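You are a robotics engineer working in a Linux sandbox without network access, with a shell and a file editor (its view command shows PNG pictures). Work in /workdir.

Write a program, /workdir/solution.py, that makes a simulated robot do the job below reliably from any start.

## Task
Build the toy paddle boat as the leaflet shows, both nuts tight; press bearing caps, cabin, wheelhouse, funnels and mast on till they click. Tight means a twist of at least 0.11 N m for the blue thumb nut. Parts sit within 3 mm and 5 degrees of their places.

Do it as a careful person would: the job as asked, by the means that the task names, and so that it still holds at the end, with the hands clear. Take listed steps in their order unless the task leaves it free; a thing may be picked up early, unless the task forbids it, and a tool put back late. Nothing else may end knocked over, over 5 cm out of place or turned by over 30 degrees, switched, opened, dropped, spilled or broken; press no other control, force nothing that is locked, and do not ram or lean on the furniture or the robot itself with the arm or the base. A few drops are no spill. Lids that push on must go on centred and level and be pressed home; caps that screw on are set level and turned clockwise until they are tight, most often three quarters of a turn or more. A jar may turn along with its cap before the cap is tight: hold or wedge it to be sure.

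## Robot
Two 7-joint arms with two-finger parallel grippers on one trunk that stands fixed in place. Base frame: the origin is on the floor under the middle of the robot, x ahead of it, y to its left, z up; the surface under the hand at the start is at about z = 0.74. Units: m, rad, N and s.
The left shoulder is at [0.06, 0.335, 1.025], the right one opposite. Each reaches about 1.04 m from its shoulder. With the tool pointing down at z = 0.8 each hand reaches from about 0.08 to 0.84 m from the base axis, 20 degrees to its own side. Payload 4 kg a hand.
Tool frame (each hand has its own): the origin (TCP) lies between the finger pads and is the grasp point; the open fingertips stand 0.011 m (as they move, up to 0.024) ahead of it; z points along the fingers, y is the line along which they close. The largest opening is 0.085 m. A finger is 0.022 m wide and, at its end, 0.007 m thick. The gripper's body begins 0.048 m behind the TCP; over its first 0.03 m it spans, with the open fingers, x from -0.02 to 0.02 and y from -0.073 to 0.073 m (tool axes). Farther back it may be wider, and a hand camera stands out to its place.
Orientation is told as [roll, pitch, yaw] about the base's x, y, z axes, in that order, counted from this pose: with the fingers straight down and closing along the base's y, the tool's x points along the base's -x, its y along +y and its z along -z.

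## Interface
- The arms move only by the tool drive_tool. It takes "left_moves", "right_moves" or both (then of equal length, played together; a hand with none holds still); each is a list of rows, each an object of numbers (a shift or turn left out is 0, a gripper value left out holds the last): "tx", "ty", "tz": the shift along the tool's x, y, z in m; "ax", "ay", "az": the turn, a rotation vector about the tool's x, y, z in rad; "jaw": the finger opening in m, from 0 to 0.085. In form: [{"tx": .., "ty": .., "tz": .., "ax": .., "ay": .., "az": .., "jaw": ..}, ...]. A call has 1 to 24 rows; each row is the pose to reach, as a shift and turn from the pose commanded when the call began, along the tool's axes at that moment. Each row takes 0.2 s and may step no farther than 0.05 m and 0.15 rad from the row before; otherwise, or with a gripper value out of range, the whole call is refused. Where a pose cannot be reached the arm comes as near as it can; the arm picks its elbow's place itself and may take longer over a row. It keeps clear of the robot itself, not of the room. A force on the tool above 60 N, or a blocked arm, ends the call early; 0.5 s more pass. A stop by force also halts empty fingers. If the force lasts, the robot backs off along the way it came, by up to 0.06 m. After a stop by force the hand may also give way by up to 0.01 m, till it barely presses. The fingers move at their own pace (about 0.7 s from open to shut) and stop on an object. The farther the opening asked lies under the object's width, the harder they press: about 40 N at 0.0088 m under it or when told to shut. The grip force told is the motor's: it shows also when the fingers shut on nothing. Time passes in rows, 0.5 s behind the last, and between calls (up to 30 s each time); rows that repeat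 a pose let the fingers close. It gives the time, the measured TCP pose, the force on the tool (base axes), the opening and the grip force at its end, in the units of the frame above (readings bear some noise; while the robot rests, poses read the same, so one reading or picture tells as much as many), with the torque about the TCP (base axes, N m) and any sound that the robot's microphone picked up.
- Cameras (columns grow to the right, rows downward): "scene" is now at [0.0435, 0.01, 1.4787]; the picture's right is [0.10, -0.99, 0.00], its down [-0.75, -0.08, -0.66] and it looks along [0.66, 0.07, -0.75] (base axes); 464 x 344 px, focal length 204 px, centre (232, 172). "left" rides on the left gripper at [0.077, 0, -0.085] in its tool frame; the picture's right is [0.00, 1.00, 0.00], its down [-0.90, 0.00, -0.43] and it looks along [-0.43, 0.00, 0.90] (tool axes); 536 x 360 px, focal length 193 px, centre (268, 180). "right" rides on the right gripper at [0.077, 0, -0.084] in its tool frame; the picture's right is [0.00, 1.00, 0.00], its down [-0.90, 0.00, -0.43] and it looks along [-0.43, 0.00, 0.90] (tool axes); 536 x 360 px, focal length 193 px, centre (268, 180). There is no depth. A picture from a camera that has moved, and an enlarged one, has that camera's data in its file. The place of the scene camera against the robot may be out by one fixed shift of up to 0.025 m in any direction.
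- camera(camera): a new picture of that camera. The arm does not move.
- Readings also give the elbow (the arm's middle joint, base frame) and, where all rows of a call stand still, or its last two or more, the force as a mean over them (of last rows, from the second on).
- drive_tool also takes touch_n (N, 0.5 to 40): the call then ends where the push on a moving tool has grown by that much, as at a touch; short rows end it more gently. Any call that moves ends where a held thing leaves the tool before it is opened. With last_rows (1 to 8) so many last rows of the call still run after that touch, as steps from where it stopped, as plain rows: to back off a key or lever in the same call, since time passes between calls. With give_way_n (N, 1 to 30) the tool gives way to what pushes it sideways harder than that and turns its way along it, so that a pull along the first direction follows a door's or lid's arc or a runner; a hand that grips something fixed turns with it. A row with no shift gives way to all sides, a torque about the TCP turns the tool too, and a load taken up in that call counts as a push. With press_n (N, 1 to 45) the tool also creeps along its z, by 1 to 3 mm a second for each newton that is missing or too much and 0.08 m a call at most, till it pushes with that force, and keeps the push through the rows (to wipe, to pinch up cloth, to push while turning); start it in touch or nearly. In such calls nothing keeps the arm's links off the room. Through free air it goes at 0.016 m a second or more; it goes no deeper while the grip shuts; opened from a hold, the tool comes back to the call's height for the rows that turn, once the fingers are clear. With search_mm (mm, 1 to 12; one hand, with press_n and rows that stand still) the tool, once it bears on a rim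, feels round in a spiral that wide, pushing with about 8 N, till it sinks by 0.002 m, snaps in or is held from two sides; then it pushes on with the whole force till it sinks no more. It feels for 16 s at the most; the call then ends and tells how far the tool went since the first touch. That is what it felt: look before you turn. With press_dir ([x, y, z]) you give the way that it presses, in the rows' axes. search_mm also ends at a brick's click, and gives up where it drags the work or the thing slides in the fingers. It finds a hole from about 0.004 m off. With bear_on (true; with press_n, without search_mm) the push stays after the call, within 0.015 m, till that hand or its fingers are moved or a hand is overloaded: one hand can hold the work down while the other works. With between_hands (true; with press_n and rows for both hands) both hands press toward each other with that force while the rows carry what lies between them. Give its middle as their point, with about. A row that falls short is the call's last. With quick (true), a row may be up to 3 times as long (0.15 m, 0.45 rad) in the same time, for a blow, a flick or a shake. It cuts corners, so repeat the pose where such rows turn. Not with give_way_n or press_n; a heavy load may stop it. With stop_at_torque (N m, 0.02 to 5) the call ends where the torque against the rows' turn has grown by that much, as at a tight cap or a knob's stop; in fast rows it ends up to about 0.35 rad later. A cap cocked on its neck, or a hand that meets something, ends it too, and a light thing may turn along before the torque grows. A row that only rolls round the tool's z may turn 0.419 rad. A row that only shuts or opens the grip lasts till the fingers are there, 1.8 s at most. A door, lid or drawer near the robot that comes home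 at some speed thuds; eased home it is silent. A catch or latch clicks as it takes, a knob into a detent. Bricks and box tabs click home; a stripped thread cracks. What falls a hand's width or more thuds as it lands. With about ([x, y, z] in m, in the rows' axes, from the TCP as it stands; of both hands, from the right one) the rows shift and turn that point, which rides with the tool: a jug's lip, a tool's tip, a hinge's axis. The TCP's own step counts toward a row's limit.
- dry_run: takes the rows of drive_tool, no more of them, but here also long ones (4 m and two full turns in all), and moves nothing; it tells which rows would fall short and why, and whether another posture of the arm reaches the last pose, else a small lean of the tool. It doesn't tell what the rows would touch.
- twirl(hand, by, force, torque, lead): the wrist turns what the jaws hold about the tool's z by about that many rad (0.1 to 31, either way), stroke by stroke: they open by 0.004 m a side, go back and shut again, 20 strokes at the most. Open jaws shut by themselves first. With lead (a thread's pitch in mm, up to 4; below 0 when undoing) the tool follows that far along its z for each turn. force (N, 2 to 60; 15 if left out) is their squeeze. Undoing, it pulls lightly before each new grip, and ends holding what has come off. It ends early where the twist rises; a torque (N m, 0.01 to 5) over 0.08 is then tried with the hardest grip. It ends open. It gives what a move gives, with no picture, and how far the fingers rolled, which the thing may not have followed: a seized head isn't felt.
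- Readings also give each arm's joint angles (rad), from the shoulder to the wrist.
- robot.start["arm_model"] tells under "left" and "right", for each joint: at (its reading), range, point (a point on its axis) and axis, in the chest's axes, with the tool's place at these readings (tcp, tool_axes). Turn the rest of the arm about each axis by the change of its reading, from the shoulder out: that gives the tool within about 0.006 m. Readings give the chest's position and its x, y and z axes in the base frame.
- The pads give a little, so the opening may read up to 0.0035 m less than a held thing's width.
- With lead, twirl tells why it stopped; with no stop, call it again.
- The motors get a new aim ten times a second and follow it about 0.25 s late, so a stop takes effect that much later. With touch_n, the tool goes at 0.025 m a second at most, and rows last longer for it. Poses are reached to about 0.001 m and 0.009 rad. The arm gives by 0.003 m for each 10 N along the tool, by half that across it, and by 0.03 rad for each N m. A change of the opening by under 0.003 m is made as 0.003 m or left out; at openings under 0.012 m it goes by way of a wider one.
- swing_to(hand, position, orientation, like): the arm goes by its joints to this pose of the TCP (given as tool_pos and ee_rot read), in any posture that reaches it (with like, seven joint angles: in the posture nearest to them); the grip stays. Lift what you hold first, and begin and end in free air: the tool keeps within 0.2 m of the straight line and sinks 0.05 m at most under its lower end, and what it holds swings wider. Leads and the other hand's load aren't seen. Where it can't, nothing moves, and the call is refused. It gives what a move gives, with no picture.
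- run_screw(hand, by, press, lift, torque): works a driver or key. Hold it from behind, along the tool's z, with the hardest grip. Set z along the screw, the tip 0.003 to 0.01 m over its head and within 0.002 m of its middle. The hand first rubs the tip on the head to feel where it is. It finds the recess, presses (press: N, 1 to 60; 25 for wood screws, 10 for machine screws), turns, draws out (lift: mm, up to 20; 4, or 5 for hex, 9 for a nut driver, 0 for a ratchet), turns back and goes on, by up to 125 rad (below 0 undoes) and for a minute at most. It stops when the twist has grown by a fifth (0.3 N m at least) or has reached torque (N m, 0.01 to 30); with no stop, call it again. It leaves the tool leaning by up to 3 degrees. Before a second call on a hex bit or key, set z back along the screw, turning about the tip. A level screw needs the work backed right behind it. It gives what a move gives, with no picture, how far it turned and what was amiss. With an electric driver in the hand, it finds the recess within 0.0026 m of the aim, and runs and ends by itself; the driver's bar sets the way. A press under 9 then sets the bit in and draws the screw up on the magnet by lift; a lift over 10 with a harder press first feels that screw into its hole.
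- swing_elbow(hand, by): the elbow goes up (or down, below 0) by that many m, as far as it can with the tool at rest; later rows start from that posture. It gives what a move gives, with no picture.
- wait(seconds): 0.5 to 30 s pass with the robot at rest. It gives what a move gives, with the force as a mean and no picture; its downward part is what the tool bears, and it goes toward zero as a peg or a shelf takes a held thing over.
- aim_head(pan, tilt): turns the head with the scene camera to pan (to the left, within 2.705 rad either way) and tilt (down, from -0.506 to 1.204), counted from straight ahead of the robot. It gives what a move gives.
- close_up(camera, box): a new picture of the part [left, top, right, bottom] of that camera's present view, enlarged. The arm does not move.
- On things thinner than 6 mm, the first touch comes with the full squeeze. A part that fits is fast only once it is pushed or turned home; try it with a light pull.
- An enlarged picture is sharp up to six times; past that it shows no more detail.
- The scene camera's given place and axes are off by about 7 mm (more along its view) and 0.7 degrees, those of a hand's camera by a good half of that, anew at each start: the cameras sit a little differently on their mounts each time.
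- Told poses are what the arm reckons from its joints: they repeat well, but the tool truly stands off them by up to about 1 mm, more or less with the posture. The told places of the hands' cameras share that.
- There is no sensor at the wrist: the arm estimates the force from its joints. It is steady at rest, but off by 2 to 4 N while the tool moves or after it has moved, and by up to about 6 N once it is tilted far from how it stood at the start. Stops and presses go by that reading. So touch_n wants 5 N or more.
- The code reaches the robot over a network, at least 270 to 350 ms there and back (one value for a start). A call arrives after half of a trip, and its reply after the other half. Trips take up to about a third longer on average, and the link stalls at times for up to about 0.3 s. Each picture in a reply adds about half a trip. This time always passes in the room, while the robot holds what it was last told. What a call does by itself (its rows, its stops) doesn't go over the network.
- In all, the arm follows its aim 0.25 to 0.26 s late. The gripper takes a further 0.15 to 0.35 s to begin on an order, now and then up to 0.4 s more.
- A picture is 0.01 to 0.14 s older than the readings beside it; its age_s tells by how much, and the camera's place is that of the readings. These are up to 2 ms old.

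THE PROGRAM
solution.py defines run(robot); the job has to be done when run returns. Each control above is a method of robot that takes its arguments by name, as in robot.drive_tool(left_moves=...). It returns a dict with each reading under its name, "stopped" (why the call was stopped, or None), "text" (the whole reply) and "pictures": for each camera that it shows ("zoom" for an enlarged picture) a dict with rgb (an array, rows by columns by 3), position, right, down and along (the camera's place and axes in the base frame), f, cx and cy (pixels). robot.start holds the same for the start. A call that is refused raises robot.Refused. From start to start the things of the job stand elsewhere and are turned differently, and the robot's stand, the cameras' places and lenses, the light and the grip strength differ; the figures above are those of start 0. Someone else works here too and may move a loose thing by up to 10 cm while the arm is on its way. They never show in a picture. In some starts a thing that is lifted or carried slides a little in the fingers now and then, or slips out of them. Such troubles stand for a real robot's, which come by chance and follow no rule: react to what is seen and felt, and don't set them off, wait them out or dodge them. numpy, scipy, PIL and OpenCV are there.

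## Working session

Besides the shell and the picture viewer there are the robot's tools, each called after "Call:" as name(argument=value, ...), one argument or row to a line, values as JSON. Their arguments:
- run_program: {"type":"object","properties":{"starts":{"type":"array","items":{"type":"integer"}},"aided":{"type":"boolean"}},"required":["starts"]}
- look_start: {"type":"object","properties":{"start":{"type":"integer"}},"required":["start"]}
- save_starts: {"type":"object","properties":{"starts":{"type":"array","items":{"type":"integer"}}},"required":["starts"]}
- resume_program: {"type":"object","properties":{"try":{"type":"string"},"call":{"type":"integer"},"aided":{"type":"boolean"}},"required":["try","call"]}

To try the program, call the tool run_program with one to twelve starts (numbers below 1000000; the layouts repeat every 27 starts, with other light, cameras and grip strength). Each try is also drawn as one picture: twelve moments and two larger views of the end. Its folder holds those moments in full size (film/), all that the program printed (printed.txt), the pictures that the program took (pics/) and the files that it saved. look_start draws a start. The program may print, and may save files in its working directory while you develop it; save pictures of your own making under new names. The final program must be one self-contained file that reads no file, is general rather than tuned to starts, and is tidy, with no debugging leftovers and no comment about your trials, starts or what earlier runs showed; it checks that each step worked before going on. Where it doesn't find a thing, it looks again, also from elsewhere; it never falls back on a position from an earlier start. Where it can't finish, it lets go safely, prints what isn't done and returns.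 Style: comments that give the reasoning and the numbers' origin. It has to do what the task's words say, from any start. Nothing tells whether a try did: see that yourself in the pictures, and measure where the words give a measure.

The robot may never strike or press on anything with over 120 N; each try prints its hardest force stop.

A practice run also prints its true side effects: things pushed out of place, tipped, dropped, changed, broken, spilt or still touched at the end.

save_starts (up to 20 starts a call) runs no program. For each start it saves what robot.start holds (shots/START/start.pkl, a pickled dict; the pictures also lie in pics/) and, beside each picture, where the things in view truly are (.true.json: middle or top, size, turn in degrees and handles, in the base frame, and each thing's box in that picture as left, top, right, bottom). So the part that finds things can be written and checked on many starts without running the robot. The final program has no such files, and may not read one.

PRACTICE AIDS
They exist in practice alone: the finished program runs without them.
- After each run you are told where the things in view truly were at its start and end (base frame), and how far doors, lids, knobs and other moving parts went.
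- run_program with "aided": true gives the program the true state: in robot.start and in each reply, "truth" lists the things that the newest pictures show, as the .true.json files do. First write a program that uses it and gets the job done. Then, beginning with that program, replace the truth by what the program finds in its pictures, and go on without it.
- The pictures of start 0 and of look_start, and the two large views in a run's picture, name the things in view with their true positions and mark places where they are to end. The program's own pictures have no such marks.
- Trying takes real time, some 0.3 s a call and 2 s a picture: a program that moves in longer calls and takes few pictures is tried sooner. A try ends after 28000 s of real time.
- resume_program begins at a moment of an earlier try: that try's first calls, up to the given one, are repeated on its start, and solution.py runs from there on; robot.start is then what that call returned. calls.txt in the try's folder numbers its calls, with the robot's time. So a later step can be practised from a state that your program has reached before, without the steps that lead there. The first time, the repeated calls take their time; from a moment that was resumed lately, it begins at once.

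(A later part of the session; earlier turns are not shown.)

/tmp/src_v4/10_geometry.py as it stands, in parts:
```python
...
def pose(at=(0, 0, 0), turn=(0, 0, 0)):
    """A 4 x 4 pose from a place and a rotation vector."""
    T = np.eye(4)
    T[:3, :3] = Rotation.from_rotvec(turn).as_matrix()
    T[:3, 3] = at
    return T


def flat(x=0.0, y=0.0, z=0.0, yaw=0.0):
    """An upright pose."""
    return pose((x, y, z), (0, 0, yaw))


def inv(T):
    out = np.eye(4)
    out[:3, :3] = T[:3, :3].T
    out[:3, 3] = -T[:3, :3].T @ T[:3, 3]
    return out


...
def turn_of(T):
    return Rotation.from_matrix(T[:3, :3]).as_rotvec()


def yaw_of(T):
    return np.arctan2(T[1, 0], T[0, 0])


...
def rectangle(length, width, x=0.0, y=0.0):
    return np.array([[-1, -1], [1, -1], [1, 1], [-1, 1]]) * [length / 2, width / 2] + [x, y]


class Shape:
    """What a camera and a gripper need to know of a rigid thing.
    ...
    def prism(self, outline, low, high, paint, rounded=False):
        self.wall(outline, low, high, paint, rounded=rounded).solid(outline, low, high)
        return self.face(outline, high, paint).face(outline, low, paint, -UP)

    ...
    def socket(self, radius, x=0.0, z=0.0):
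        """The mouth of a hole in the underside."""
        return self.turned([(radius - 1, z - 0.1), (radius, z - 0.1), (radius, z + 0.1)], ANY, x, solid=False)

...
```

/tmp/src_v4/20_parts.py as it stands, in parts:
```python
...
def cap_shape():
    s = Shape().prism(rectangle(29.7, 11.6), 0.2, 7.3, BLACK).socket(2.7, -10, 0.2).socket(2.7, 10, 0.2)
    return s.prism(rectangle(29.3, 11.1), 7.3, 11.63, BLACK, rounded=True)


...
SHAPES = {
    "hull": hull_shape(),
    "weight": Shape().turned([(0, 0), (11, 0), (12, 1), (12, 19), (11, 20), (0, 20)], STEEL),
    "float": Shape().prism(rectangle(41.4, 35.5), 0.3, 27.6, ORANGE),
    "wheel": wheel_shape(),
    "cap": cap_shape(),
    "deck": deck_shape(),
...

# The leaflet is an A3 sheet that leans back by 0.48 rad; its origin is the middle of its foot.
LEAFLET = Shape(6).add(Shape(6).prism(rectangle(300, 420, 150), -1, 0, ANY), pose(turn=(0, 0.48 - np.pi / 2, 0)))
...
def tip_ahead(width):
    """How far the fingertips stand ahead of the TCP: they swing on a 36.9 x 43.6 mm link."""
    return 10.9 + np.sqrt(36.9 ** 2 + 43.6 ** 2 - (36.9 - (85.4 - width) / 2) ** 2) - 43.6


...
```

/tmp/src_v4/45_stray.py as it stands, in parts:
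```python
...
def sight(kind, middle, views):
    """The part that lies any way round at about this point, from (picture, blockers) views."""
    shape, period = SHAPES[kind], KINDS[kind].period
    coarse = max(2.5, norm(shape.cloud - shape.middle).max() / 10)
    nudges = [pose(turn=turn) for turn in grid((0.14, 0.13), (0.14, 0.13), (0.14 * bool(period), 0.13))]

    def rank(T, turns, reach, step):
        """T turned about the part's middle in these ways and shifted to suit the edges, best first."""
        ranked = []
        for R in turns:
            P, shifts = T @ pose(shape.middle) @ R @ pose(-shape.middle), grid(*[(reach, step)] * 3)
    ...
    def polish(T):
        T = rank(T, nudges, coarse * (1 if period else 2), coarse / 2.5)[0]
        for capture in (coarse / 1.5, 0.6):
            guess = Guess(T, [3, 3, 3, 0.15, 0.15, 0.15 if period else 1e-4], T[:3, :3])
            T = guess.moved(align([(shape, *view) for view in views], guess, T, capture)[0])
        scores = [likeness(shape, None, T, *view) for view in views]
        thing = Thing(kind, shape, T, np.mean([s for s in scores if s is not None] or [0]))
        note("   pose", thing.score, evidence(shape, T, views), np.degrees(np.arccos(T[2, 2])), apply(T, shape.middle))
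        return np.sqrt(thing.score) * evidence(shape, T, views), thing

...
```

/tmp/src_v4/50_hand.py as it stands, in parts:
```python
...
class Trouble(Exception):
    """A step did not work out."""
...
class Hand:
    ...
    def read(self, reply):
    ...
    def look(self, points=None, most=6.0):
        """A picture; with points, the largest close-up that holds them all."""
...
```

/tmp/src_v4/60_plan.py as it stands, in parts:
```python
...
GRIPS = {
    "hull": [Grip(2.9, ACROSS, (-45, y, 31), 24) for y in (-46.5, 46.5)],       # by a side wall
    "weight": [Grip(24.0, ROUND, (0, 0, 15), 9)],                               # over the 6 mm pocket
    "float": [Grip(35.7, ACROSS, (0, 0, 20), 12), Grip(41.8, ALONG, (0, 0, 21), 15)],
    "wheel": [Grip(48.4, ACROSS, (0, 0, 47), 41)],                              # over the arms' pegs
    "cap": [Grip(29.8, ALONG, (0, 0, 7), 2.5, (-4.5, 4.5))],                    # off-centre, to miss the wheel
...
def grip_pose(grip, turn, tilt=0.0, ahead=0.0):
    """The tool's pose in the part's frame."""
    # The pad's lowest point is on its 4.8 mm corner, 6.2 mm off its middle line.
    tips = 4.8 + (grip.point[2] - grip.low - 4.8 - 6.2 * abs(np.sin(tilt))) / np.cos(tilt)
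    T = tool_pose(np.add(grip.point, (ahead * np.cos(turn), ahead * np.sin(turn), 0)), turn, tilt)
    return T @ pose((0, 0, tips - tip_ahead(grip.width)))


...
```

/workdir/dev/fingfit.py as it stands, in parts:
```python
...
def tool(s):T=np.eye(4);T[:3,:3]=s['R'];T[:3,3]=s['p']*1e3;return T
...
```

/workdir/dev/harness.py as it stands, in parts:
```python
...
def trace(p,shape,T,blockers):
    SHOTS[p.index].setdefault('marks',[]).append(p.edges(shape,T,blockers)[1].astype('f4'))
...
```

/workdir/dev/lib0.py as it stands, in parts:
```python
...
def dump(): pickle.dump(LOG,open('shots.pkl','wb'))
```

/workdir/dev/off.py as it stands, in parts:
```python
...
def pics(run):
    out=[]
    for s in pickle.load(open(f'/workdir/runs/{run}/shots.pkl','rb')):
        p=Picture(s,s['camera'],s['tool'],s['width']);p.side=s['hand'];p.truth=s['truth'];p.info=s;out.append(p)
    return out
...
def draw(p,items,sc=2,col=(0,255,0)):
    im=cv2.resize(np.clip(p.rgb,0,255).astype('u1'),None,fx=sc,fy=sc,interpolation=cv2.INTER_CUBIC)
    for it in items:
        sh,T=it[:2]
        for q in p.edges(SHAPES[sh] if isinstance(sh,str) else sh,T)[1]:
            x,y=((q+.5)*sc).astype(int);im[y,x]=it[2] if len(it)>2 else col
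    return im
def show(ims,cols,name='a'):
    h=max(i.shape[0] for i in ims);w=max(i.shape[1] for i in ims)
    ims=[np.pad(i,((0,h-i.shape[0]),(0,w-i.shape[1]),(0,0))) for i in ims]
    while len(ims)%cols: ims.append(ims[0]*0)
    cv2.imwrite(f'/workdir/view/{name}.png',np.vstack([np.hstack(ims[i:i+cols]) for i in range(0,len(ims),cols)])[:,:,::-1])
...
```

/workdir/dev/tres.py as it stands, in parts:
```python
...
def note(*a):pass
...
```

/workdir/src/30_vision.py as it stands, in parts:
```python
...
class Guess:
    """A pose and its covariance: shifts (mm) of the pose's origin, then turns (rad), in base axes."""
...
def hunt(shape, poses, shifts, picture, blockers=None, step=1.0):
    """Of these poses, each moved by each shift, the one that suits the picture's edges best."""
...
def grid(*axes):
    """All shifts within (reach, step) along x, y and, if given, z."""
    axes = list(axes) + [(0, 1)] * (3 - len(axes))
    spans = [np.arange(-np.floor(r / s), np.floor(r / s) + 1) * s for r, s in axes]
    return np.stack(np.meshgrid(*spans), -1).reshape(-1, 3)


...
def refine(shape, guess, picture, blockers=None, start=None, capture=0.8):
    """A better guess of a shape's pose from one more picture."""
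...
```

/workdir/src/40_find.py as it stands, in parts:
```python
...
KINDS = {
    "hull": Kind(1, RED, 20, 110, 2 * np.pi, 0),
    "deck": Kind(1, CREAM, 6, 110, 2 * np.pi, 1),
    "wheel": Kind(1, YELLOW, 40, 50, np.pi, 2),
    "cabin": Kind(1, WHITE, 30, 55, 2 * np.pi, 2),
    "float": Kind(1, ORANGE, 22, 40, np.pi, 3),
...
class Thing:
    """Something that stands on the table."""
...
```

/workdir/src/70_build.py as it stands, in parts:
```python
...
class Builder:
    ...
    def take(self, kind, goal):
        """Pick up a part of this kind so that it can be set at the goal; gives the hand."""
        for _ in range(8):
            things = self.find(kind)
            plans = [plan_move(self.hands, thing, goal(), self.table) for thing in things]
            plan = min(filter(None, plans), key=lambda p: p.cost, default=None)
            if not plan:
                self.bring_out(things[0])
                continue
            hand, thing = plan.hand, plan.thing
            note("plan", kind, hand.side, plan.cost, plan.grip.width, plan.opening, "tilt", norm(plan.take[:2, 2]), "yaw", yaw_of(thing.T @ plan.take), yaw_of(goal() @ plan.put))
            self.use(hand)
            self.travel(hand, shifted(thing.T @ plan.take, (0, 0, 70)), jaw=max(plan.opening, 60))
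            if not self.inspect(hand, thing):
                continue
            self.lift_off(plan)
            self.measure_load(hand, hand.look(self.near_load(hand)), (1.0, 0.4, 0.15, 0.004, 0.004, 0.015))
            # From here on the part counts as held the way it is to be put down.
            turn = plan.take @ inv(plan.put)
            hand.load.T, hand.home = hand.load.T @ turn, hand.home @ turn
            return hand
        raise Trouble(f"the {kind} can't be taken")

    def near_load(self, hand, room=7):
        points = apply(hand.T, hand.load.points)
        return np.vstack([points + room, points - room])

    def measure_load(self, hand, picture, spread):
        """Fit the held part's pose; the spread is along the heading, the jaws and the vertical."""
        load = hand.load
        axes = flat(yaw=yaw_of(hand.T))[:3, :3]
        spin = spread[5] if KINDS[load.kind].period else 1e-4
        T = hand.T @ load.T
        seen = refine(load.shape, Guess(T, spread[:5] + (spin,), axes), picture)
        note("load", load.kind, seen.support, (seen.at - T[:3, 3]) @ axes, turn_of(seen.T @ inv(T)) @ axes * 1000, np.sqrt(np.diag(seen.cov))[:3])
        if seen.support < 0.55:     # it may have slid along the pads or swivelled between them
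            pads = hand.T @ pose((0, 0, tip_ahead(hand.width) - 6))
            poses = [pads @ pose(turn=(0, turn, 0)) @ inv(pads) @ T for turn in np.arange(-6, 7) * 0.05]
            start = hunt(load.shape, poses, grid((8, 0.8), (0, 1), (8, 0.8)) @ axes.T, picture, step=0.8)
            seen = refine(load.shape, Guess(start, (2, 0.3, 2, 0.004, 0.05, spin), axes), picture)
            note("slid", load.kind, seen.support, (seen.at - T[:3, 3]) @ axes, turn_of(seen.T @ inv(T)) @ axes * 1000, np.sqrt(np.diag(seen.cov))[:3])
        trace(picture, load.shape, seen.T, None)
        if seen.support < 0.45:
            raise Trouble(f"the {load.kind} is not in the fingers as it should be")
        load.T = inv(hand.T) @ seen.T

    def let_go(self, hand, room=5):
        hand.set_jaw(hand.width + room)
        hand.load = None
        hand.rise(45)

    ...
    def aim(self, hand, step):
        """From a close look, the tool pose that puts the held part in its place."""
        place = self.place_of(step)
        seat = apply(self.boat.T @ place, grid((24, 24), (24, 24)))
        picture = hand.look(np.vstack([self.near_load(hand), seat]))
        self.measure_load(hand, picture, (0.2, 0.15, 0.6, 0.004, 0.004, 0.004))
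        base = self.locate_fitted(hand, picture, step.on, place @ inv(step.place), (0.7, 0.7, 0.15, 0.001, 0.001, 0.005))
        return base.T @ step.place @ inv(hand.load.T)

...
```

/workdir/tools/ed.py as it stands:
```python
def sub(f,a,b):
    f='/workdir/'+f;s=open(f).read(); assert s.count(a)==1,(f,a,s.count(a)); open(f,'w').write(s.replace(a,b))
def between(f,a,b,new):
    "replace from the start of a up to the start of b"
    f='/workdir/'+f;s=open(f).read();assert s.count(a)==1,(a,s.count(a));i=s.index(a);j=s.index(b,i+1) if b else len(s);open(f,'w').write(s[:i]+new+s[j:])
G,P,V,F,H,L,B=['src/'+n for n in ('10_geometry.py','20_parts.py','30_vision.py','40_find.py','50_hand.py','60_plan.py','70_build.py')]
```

View /workdir/runs/024_start81/film.png

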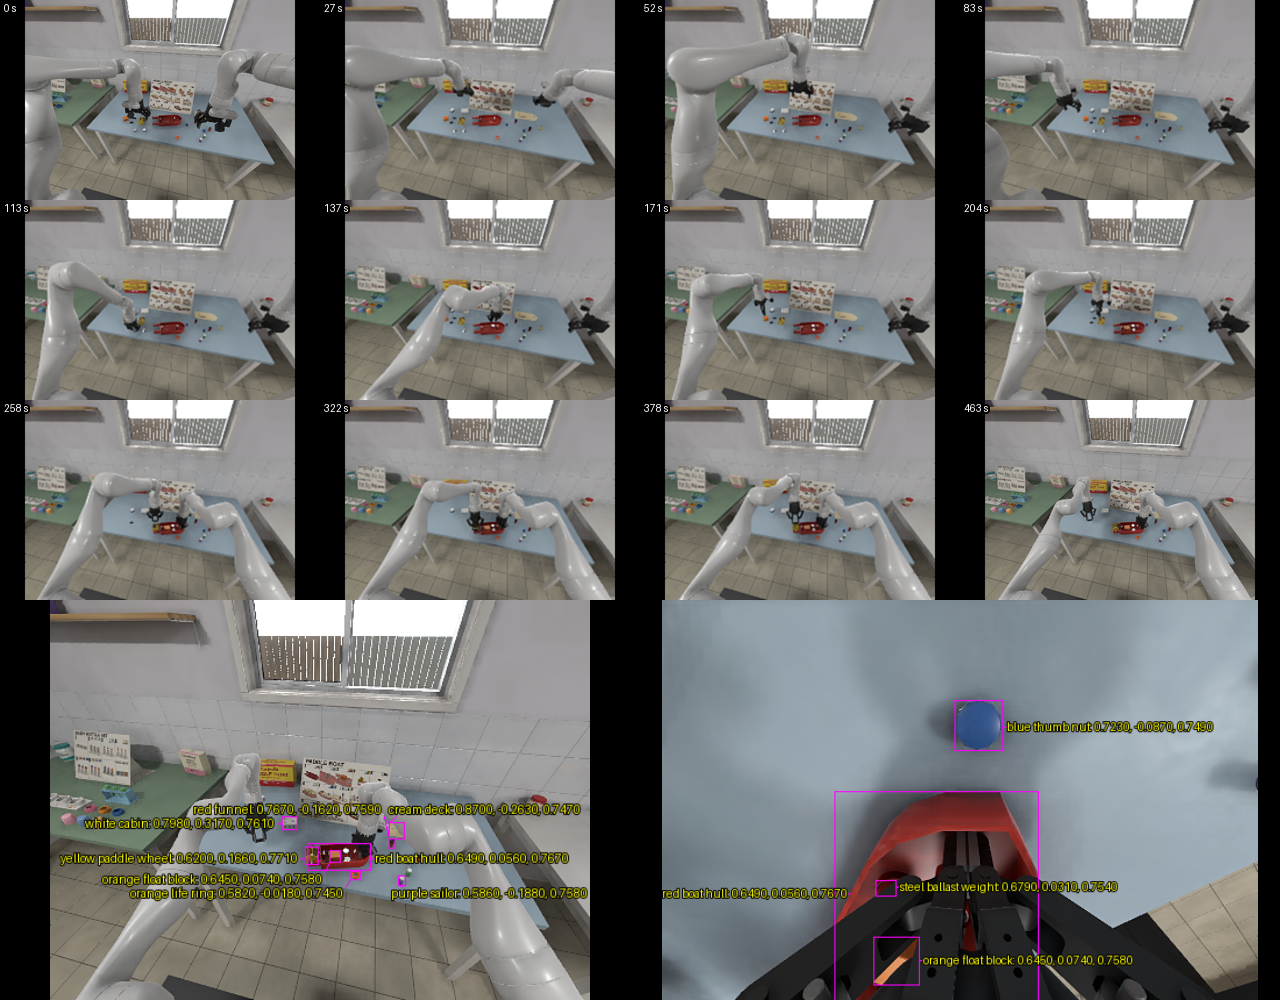

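```bash
cd /workdir; ls runs/024_start81/pics | grep png | tail -22; python3 - <<'E'
import cv2,glob,numpy as np,json
fs=sorted(glob.glob('/workdir/runs/024_start81/pics/*zoom.png'))[-12:]
ims=[]
for f in fs:
    im=cv2.resize(cv2.imread(f),(536,360));cv2.putText(im,f.split('/')[-1],(4,16),0,.55,(0,255,255),1);ims.append(im)
    j=json.load(open(f[:-3]+'json'));print(f[-12:],np.round(j['position'],4),np.round(j['along'],3),np.round(j['right'],3))
cv2.imwrite('/workdir/view/a.png',np.vstack([np.hstack(ims[i:i+3]) for i in range(0,12,3)]))
E
```

```text
131_zoom.png
134_zoom.png
135_zoom.png
140_zoom.png
143_zoom.png
147_zoom.png
153_zoom.png
157_zoom.png
158_zoom.png
162_zoom.png
166_zoom.png
175_zoom.png
190_zoom.png
191_zoom.png
196_zoom.png
200_zoom.png
209_zoom.png
222_zoom.png
224_zoom.png
238_zoom.png
241_zoom.png
250_zoom.png
166_zoom.png [0.684  0.1828 0.9188] [-0.414 -0.118 -0.903] [ 0.279 -0.96  -0.002]
175_zoom.png [0.7265 0.1964 0.9121] [-0.414 -0.125 -0.902] [ 0.279 -0.96   0.005]
190_zoom.png [0.7143 0.422  0.9162] [-0.395 -0.179 -0.901] [ 0.42  -0.908 -0.004]
191_zoom.png [0.7143 0.422  0.9162] [-0.394 -0.179 -0.901] [ 0.42  -0.908 -0.004]
196_zoom.png [0.7139 0.4225 0.8469] [-0.39  -0.186 -0.902] [ 0.42  -0.907  0.005]
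200_zoom.png [0.6407 0.1701 0.8894] [-0.69  -0.198 -0.696] [ 0.273 -0.962  0.004]
209_zoom.png [0.6836 0.1834 0.883 ] [-0.694 -0.198 -0.692] [ 0.271 -0.962  0.004]
222_zoom.png [0.685  0.1836 0.8877] [-0.694 -0.2   -0.692] [ 0.274 -0.962  0.004]
224_zoom.png [0.6847 0.1834 0.8819] [-0.693 -0.2   -0.692] [ 0.274 -0.962  0.004]
238_zoom.png [0.6841 0.1848 0.8886] [-0.689 -0.206 -0.695] [ 0.282 -0.96   0.006]
241_zoom.png [0.6842 0.1847 0.8822] [-0.689 -0.206 -0.695] [ 0.282 -0.96   0.006]
250_zoom.png [0.6975 0.1877 0.8747] [-0.802 -0.232 -0.551] [ 0.274 -0.962  0.006]
```

View /workdir/view/a.png

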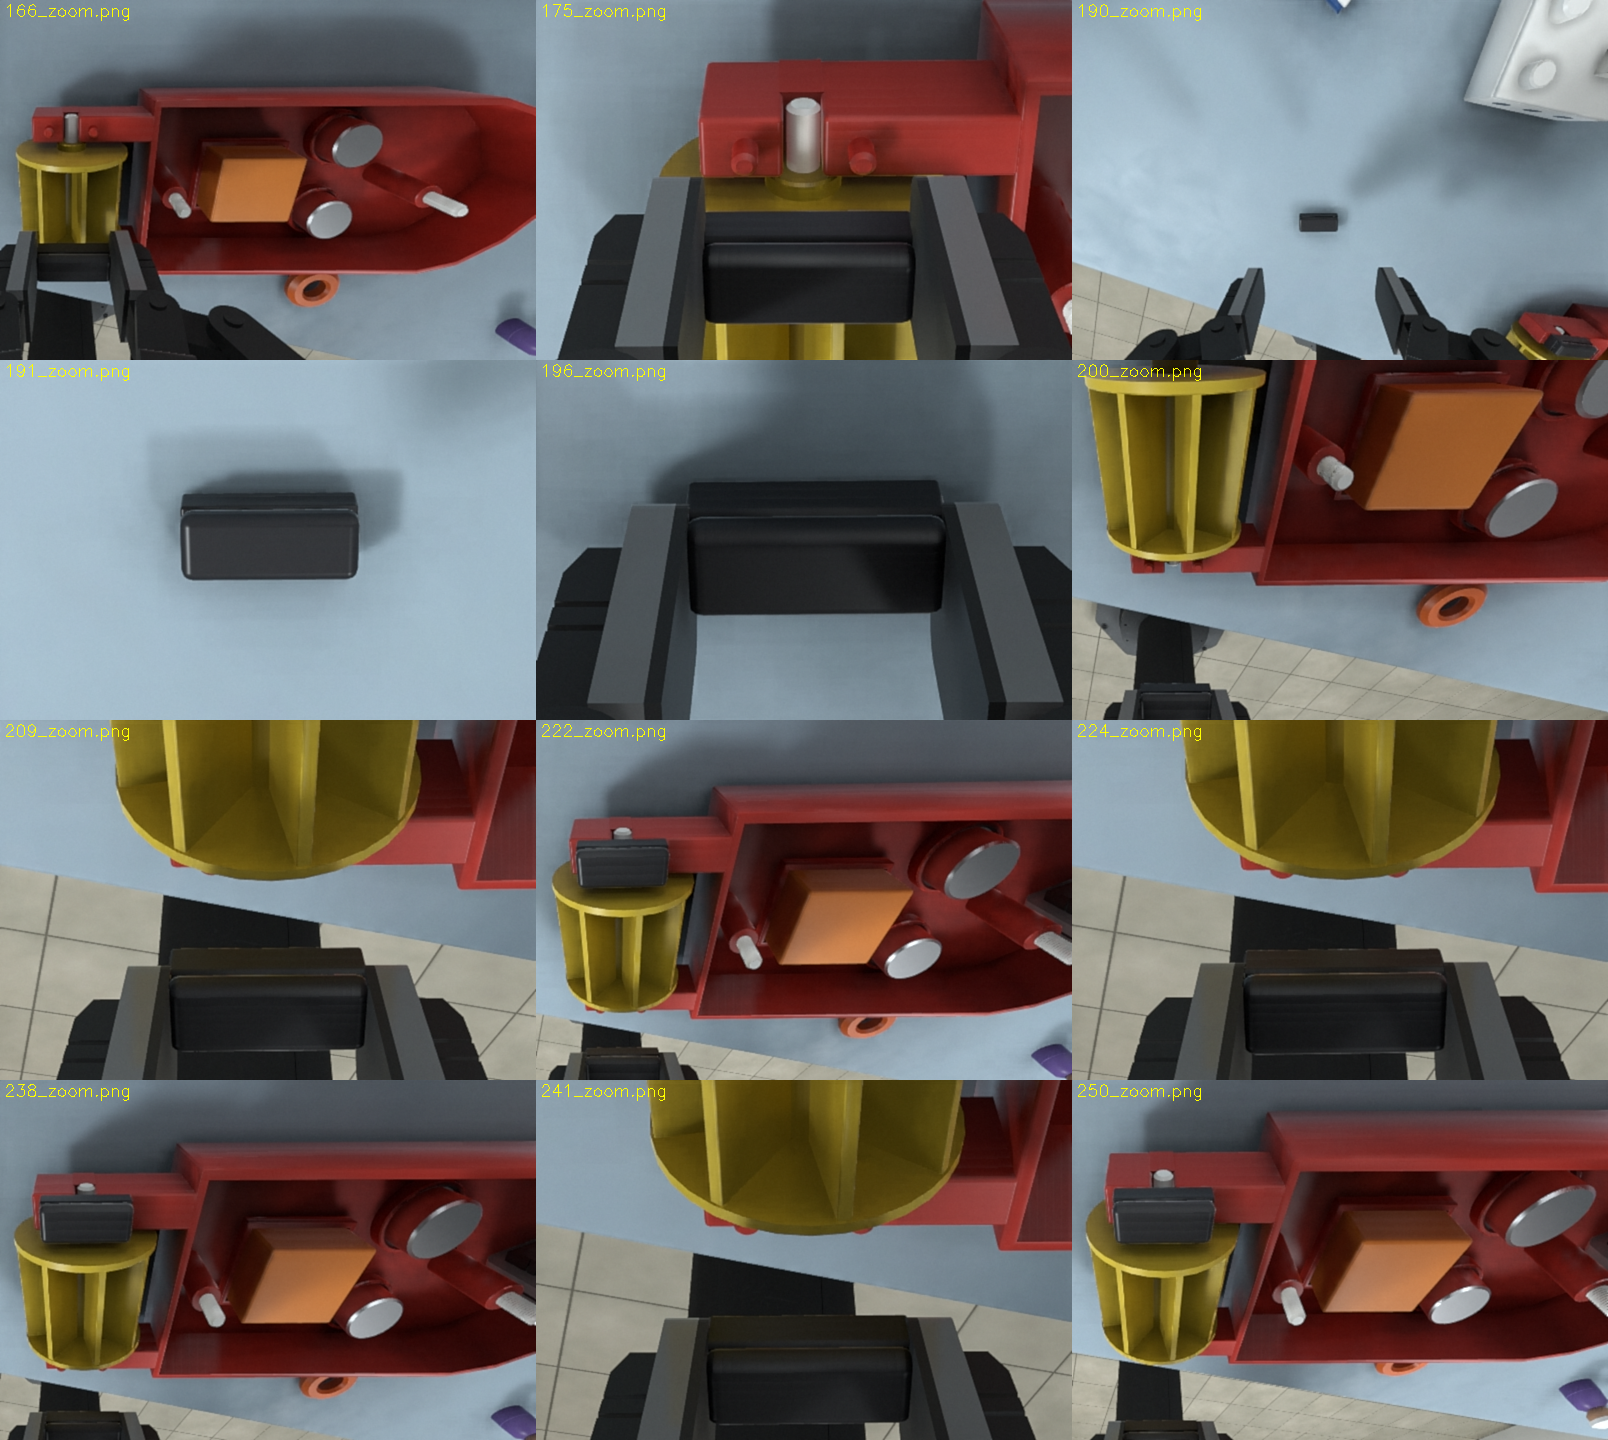

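```bash
cd /workdir; export OMP_NUM_THREADS=1; grep -h "cap" runs/022_start*/log.txt | grep -E "load|slid" | cut -c1-130 | head -30; grep -n -A8 "def cap_shape" /tmp/src_v*/20_parts.py | head -50; grep -n '"cap"' /tmp/src_v1/20_parts.py /tmp/src_v2/20_parts.py
```

```text
* load cap 0.95 [-0.28 -0.   -0.07] [ 0.    0.64 -0.13] [0.19 0.4  0.14]
* load cap 0.95 [-0.08 -0.   -0.2 ] [ 0.04  0.25 -0.02] [0.17 0.15 0.27]
* load cap 0.952 [ 0.16 -0.01 -0.07] [ 0.02  1.01 -0.07] [0.17 0.17 0.14]
* load cap 0.952 [ 0.04 -0.01  0.14] [ 0.29 -0.22  0.5 ] [0.16 0.12 0.28]
* load cap 0.95 [-0.2  -0.   -0.06] [-0.13  0.46 -2.29] [0.19 0.4  0.14]
* load cap 0.95 [-0.07 -0.   -0.21] [-0.24  0.2  -0.37] [0.18 0.15 0.26]
* load cap 0.952 [-0.2   0.01 -0.06] [-0.13  0.78 -3.73] [0.18 0.17 0.14]
* load cap 0.952 [-0.07  0.   -0.17] [0.28 0.34 0.41] [0.17 0.13 0.27]
* load cap 0.95 [ 0.54 -0.   -0.02] [0.02 0.47 0.11] [0.16 0.4  0.15]
* load cap 0.975 [ 0.09 -0.   -0.02] [-0.04 -0.45 -0.02] [0.16 0.15 0.32]
* load cap 0.929 [-0.29  0.01 -0.02] [0.02 0.41 0.11] [0.18 0.21 0.14]
* load cap 0.929 [-0.03  0.   -0.05] [0.21 0.21 0.31] [0.17 0.13 0.28]
* load cap 0.95 [-0.17  0.   -0.05] [-0.09  0.46 -1.39] [0.19 0.4  0.14]
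* load cap 0.95 [-0.06  0.   -0.15] [-0.1   0.21 -0.08] [0.17 0.15 0.27]
* load cap 0.957 [-0.1  -0.02  0.01] [ 0.04 -0.18  0.97] [0.15 0.14 0.14]
* load cap 0.957 [-0.03 -0.   -0.14] [0.41 0.89 0.91] [0.15 0.12 0.33]
* load cap 1.0 [ 0.17 -0.   -0.07] [0.05 0.82 0.9 ] [0.19 0.4  0.15]
* load cap 0.95 [-0.09  0.   -0.25] [-0.12  0.44 -0.1 ] [0.17 0.15 0.28]
* load cap 0.955 [-0.27 -0.01 -0.07] [0.03 1.14 0.17] [0.16 0.15 0.14]
* load cap 0.955 [-0.05  0.   -0.19] [-0.01  0.59 -0.01] [0.16 0.12 0.29]
* load cap 0.95 [-0.36 -0.   -0.07] [-0.02  0.71  0.27] [0.22 0.38 0.14]
* load cap 0.95 [-0.09 -0.   -0.23] [-0.22  0.35 -0.28] [0.17 0.15 0.27]
* load cap 0.95 [-0.32  0.   -0.01] [-0.26  0.54 -5.66] [0.19 0.37 0.15]
* load cap 0.95 [-0.02 -0.   -0.08] [0.22 0.41 1.66] [0.12 0.15 0.48]
* load cap 0.975 [-0.25  0.   -0.04] [-0.07  0.34  0.73] [0.19 0.4  0.14]
* load cap 0.95 [-0.02 -0.   -0.13] [0.26 0.1  0.3 ] [0.17 0.15 0.26]
* load cap 0.959 [0.01 0.03 0.03] [-0.14 -2.48 -2.35] [0.14 0.13 0.14]
* load cap 0.958 [0.06 0.   0.48] [ 0.03 -2.14  0.04] [0.13 0.1  0.36]
* load cap 0.951 [-0.45 -0.03 -0.01] [-0.07  0.36 -1.58] [0.18 0.19 0.15]
* load cap 0.951 [ 0.03 -0.02 -0.08] [ 0.25 -0.1   0.5 ] [0.16 0.14 0.31]
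/tmp/src_v4/20_parts.py:49:def cap_shape():
/tmp/src_v4/20_parts.py-50-    s = Shape().prism(rectangle(29.7, 11.6), 0.2, 7.3, BLACK).socket(2.7, -10, 0.2).socket(2.7, 10, 0.2)
/tmp/src_v4/20_parts.py-51-    return s.prism(rectangle(29.3, 11.1), 7.3, 11.63, BLACK, rounded=True)
/tmp/src_v4/20_parts.py-52-
/tmp/src_v4/20_parts.py-53-
/tmp/src_v4/20_parts.py-54-def wheel_shape():
/tmp/src_v4/20_parts.py-55-    """The wheel lying on its rims; the paddles only hide things, for they may stand at any angle."""
/tmp/src_v4/20_parts.py-56-    half = Shape().peg(26.9, 21.5, 24.2, YELLOW).peg(7, 24.2, 27.3, YELLOW).peg(3, 27.3, 39.7, WHITE)
/tmp/src_v4/20_parts.py-57-    core = Shape().peg(21, 0, 21.5, YELLOW)
/tmp/src_v1/20_parts.py:102:    "cap": Shape().prism(rectangle(29.8, 11.5), 0, 11.3, BLACK),
/tmp/src_v2/20_parts.py:103:    "cap": Shape().prism(rectangle(29.5, 11.25), 0.37, 11.63, BLACK, rounded=True),
```

```bash
cd /workdir; export OMP_NUM_THREADS=1; cat > dev/tcap.py <<'E'
exec(open('/workdir/dev/off.py').read())
import re,os
OLD=Shape().prism(rectangle(29.5, 11.25), 0.37, 11.63, BLACK, rounded=True)
data=[]
for run in sorted(os.listdir('/workdir/runs')):
    if run[:3]!='022':continue
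    L=open(f'/workdir/runs/{run}/log.txt').read().split('\n');P=None
    for i,l in enumerate(L):
        if l.startswith('* load cap'):
            P=P or pics(run)
            k=int(re.search(r'picture (\d+)',[x for x in L[:i] if 'picture' in x][-1])[1]);p=P[k]
            tilt=np.arcsin(p.tool[2,0])
            best=None
            for ahead in (-4.5,4.5):
                T=p.tool@inv(grip_pose(GRIPS['cap'][0],np.pi/2,tilt,ahead))
                s=refine(OLD,Guess(T,(1,.4,.4,.004,.004,.015),flat(yaw=yaw_of(p.tool))[:3,:3]),p)
                if not best or s.support>best.support:best=s
            if best.support>.85:data.append((run,k,p,best.T,tilt))
pickle.dump([(r,k,p.info,T,t) for r,k,p,T,t in data],open('/tmp/caps.pkl','wb'))
print(len(data))
print([round(refine(SHAPES['cap'],Guess(T,(1,.4,.15,.004,.004,.015),flat(yaw=yaw_of(p.tool))[:3,:3]),p).support,2) for r,k,p,T,t in data])
sel=[data[i] for i in (0,2,8,len(data)-1)]
show([draw(p,[(SHAPES['cap'],T),(OLD,T,(255,0,255))],sc=1.6) for r,k,p,T,t in sel],2)
E
python3 dev/tcap.py
```

```text
44
[np.float64(0.57), np.float64(0.6), np.float64(0.55), np.float64(0.83), np.float64(0.62), np.float64(0.59), np.float64(0.72), np.float64(0.52), np.float64(0.5), np.float64(0.52), np.float64(0.62), np.float64(0.8), np.float64(0.52), np.float64(0.54), np.float64(0.72), np.float64(0.73), np.float64(0.41), np.float64(0.59), np.float64(0.68), np.float64(0.67), np.float64(0.56), np.float64(0.46), np.float64(0.74), np.float64(0.75), np.float64(0.51), np.float64(0.64), np.float64(0.85), np.float64(0.81), np.float64(0.51), np.float64(0.62), np.float64(0.56), np.float64(0.5), np.float64(0.52), np.float64(0.52), np.float64(0.7), np.float64(0.74), np.float64(0.56), np.float64(0.45), np.float64(0.55), np.float64(0.63), np.float64(0.48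), np.float64(0.61), np.float64(0.75), np.float64(0.73)]
```

View /workdir/view/a.png

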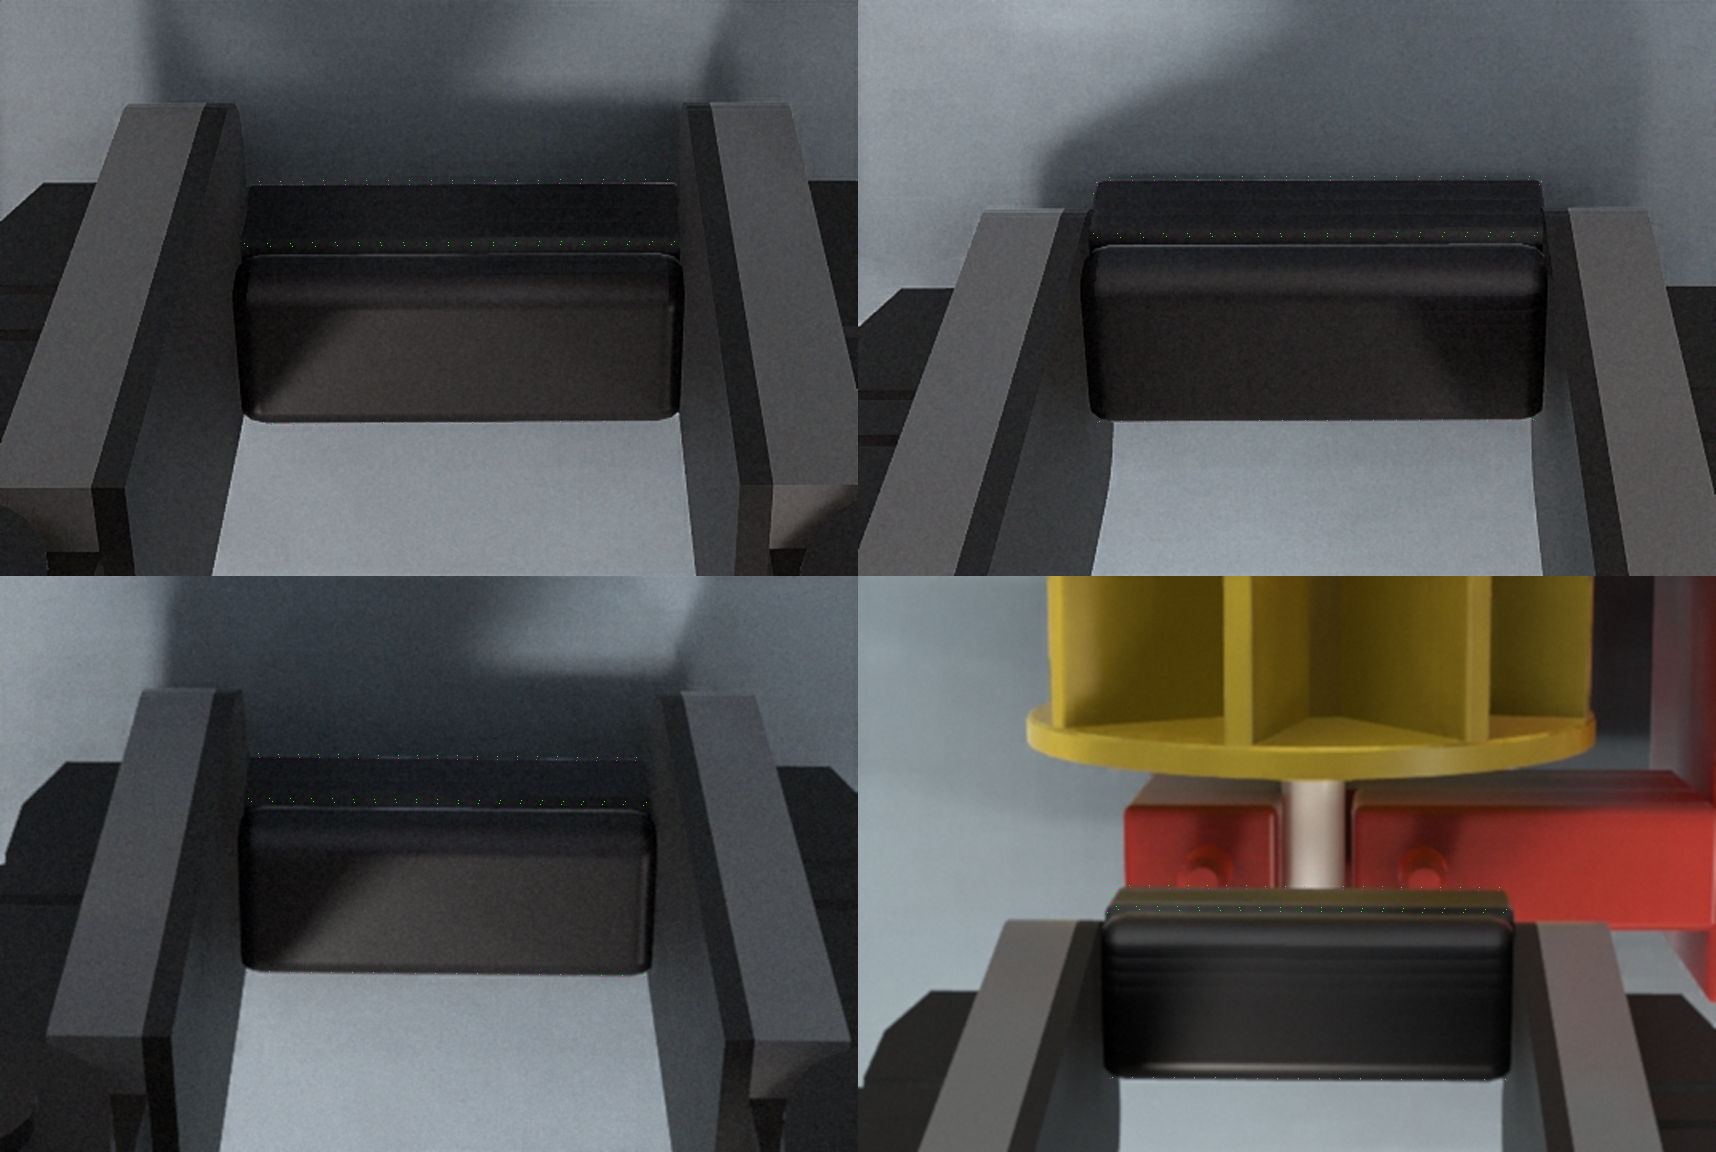

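```bash
cd /workdir; grep -B1 "^\* slid" runs/0{19,20,21,22,23}_*/log.txt | cut -c1-170; echo; python3 - <<'E'
import re,glob,numpy as np
for f in sorted(glob.glob('/workdir/runs/02[12]_*/log.txt')):
    for l in open(f):
        if l.startswith('* load'):
            m=re.findall(r'\[([^\]]*)\]',l);d=np.array(m[0].split(),float);t=np.array(m[1].split(),float);s=float(l.split('[')[0].split()[-1])
            if abs(d).max()>1.2 or abs(t).max()>12 or s<0.7: print(f.split('/')[-2],l.strip()[:120])
E
grep -h "left the tool" runs/0*/log.txt | cut -c1-260
```

```text
runs/022_start28/log.txt-* load deck 0.397 [-0.34  0.06 -0.42] [3.82 4.44 9.34] [0.12 0.12 0.21]
runs/022_start28/log.txt:* slid deck 0.921 [-1.26  0.18 -4.66] [  2.48 116.15  -3.24] [0.13 0.13 0.16]
--
runs/022_start28/log.txt-* load wheelhouse 0.518 [-0.   -0.06  0.  ] [ 0.07 -0.87  3.14] [0.15 0.16 0.14]
runs/022_start28/log.txt:* slid wheelhouse 0.741 [ 0.08 -0.02 -0.2 ] [ -0.03 -12.57   0.71] [0.19 0.15 0.33]

021_start16 * load wheelhouse 0.688 [-0.29 -0.03 -0.03] [ 0.41 -3.54  0.56] [0.16 0.14 0.14]
021_start16 * load wheelhouse 0.693 [-0.01  0.01  0.06] [ 0.21 -0.06 -0.05] [0.14 0.11 0.25]
021_start2 * load wheelhouse 0.578 [ 0.04  0.01 -0.26] [ 0.13  2.88 -1.29] [0.13 0.12 0.35]
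021_start2 * load wheelhouse 0.606 [-0.04  0.   -0.19] [ 0.19  1.58 -0.57] [0.13 0.12 0.34]
021_start4 * load wheelhouse 0.649 [ 0.07  0.01 -0.37] [-0.11 -6.33 -0.61] [0.14 0.12 0.26]
022_start28 * load deck 0.397 [-0.34  0.06 -0.42] [3.82 4.44 9.34] [0.12 0.12 0.21]
022_start28 * load wheelhouse 0.518 [-0.   -0.06  0.  ] [ 0.07 -0.87  3.14] [0.15 0.16 0.14]
022_start28 * load wheelhouse 0.562 [ 0.27 -0.01 -1.41] [ 1.02 -1.72  0.63] [0.14 0.11 0.29]
022_start28 * load funnel 0.814 [-0.83 -0.    2.24] [ 0.21 -8.96 -0.  ] [0.12 0.14 0.39]
022_start32 * load nut 0.662 [ 0.51 -0.06 -0.03] [ 0.24 -0.67 -0.  ] [0.14 0.14 0.15]
022_start32 * load purple sailor 0.651 [-0.1   0.12 -0.02] [-7.17  0.87 -0.  ] [0.16 0.13 0.14]
022_start32 * load purple sailor 0.691 [ 0.07 -0.2  -0.53] [7.35 0.06 0.  ] [0.11 0.14 0.36]
022_start36 * load wheelhouse 0.601 [ 0.05 -0.02 -0.13] [0.84 0.32 1.83] [0.13 0.11 0.3 ]
022_start37 * load mast 0.689 [0.72 0.02 0.09] [-0.53 -2.04  0.  ] [0.14 0.13 0.14]
022_start38 * load purple sailor 0.786 [ 1.26 -0.02  0.03] [-0.74 -0.95 -0.  ] [0.16 0.16 0.14]
022_start40 * load nut 0.689 [ 0.03 -0.01  0.03] [0.   0.07 0.  ] [0.14 0.13 0.15]
022_start40 * load wheelhouse 0.661 [ 0.31 -0.11 -0.07] [ 0.13 -5.13  2.46] [0.15 0.16 0.14]
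022_start40 * load wheelhouse 0.685 [-0.05 -0.   -0.26] [-0.22 -1.01 -1.09] [0.13 0.12 0.28]
022_start44 * load wheelhouse 0.651 [-0.15  0.03 -0.11] [ 0.34 -3.17 -3.38] [0.16 0.14 0.14]
022_start44 * load wheelhouse 0.616 [ 0.01  0.01 -0.47] [-0.88 -5.26 -2.06] [0.13 0.12 0.27]
  #75 l drive n=3 d=[-0.1, 0.5, -67.7, -1.9] -> [557.1 145.2 841. ] F [-0.4, -2.1, -0.9] Tz -0.17 w 13.7 0.1 stopped in row 3 (left hand): the held thing left the tool;  
* TROUBLE the left hand was stopped: stopped in row 3 (left hand): the held thing left the tool; the commanded pose is now the measured one
  #501 r drive n=12 d=[-89.7, -390.6, -43.2, -917.5] -> [679.5 -48.6 916.9] F [1.5, 0.2, -1.5] Tz 0.34 w 10.0 0.0 stopped in row 9 (right hand): the held thing left the tool; ['heard: thud']
* TROUBLE the right hand was stopped: stopped in row 9 (right hand): the held thing left the tool; the commanded pose is now the measured one
  #426 r drive n=4 d=[-0.0, 0.1, -94.3, 0.1] -> [ 632.7 -142.3  858.2] F [-0.4, 0.4, 1.3] Tz -0.12 w 22.8 0.1 stopped in row 4 (right hand): the held thing left the tool; ['heard: thud']
* TROUBLE the right hand was stopped: stopped in row 4 (right hand): the held thing left the tool; the commanded pose is now the measured one
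  #466 r drive n=11 d=[-147.4, -351.4, -45.8, 93.8] -> [633.9 -55.3 920.2] F [2.4, 0.5, 0.4] Tz -0.17 w 9.5 0.1 stopped in row 6 (right hand): the held thing left the tool; ['heard: thud']
* TROUBLE the right hand was stopped: stopped in row 6 (right hand): the held thing left the tool; the commanded pose is now the measured one
  #55 l drive n=3 d=[0.2, 0.1, -68.3, -7.0] -> [617.5 332.7 841.4] F [0.8, -0.2, 0.8] Tz -0.04 w 12.6 0.2 stopped in row 3 (left hand): the held thing left the tool;  
* TROUBLE the left hand was stopped: stopped in row 3 (left hand): the held thing left the tool; the commanded pose is now the measured one
  #106 l drive n=3 d=[-0.1, -0.0, -68.3, 1.0] -> [585.8 278.3 841.2] F [1.7, 0.2, -0.7] Tz 0.17 w 12.6 0.0 stopped in row 3 (left hand): the held thing left the tool;  
* TROUBLE the left hand was stopped: stopped in row 3 (left hand): the held thing left the tool; the commanded pose is now the measured one
```

```bash
cd /workdir; python3 - <<'E'
exec(open('tools/ed.py').read())
between(P,'def cap_shape():','def wheel_shape','')
sub(P,'"cap": cap_shape(),','"cap": Shape().prism(rectangle(29.5, 11.25), 0.37, 11.63, BLACK, rounded=True),')
sub(P,'''# The leaflet is an A3''','''# Only its groove and its holes tell which way up a cap lies; they are too soft to measure by.
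MARKED_CAP = (Shape().prism(rectangle(29.7, 11.6), 0.2, 7.3, BLACK).socket(2.7, -10, 0.2).socket(2.7, 10, 0.2)
              .prism(rectangle(29.3, 11.1), 7.3, 11.63, BLACK, rounded=True))

# The leaflet is an A3''')
S='src/45_stray.py'
sub(S,'shape, period = SHAPES[kind], KINDS[kind].period','shape, period = MARKED_CAP if kind == "cap" else SHAPES[kind], KINDS[kind].period')
sub(S,'thing = Thing(kind, shape, T, np.mean(','thing = Thing(kind, SHAPES[kind], T, np.mean(')
between(B,'    def measure_load','    def let_go','''    def measure_load(self, hand, picture, lifted):
        """Fit the held part's pose. Till it is lifted, the table keeps it level and tells its height."""
        load = hand.load
        axes = flat(yaw=yaw_of(hand.T))[:3, :3]     # along the heading, the jaws and the vertical
        spin = (0.004 if lifted else 0.015) if KINDS[load.kind].period else 1e-4
        T = hand.T @ load.T
        spread = (0.2, 0.15, 0.6) if lifted else (1.0, 0.4, 0.15)
        seen = refine(load.shape, Guess(T, spread + (0.004, 0.004, spin), axes), picture)
        note("load", load.kind, seen.support, (seen.at - T[:3, 3]) @ axes, turn_of(seen.T @ inv(T)) @ axes * 1000, np.sqrt(np.diag(seen.cov))[:3])
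        # It may have slid along the pads or swivelled between them, if that fits clearly better.
        pads = hand.T @ pose((0, 0, tip_ahead(hand.width) - 6))
        for swivel in (0, 6) if lifted else (0,):
            if seen.support > 0.7:
                break
            poses = [pads @ pose(turn=(0, 0.05 * k, 0)) @ inv(pads) @ T for k in range(-swivel, swivel + 1)]
            start = hunt(load.shape, poses, grid((8, 0.8), (0, 1), (8 * lifted, 0.8)) @ axes.T, picture, step=0.8)
            spread = (2, 0.3, 1 if lifted else 0.15, 0.004, 0.05 if swivel else 0.004, spin)
            slid = refine(load.shape, Guess(start, spread, axes), picture)
            note("slid", load.kind, swivel, slid.support, (slid.at - T[:3, 3]) @ axes, turn_of(slid.T @ inv(T)) @ axes * 1000)
            seen = slid if slid.support > seen.support + 0.15 else seen
        trace(picture, load.shape, seen.T, None)
        if seen.support < 0.45:
            raise Trouble(f"the {load.kind} is not in the fingers as it should be")
        load.T = inv(hand.T) @ seen.T

''')
sub(B,'hand.look(self.near_load(hand)), (1.0, 0.4, 0.15, 0.004, 0.004, 0.015))','hand.look(self.near_load(hand)), lifted=False)')
sub(B,'self.measure_load(hand, picture, (0.2, 0.15, 0.6, 0.004, 0.004, 0.004))','self.measure_load(hand, picture, lifted=True)')
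E
python3 - <<'E'
import json,numpy as np
exec(open('/workdir/dev/off.py').read())
j=json.load(open('/workdir/runs/024_start81/pics/250_zoom.json'));print(j.keys())
E
cat /workdir/runs/024_start81/printed.txt | head -3
```

```text
dict_keys(['position', 'right', 'down', 'along', 'f', 'cx', 'cy', 'age_s'])
Trouble with the cap: the cap doesn't go into its place.
Trouble with the cap: the left hand can't reach [659. 398. 785.].
Trouble with the cap: the left hand can't reach [659. 398. 785.].
```

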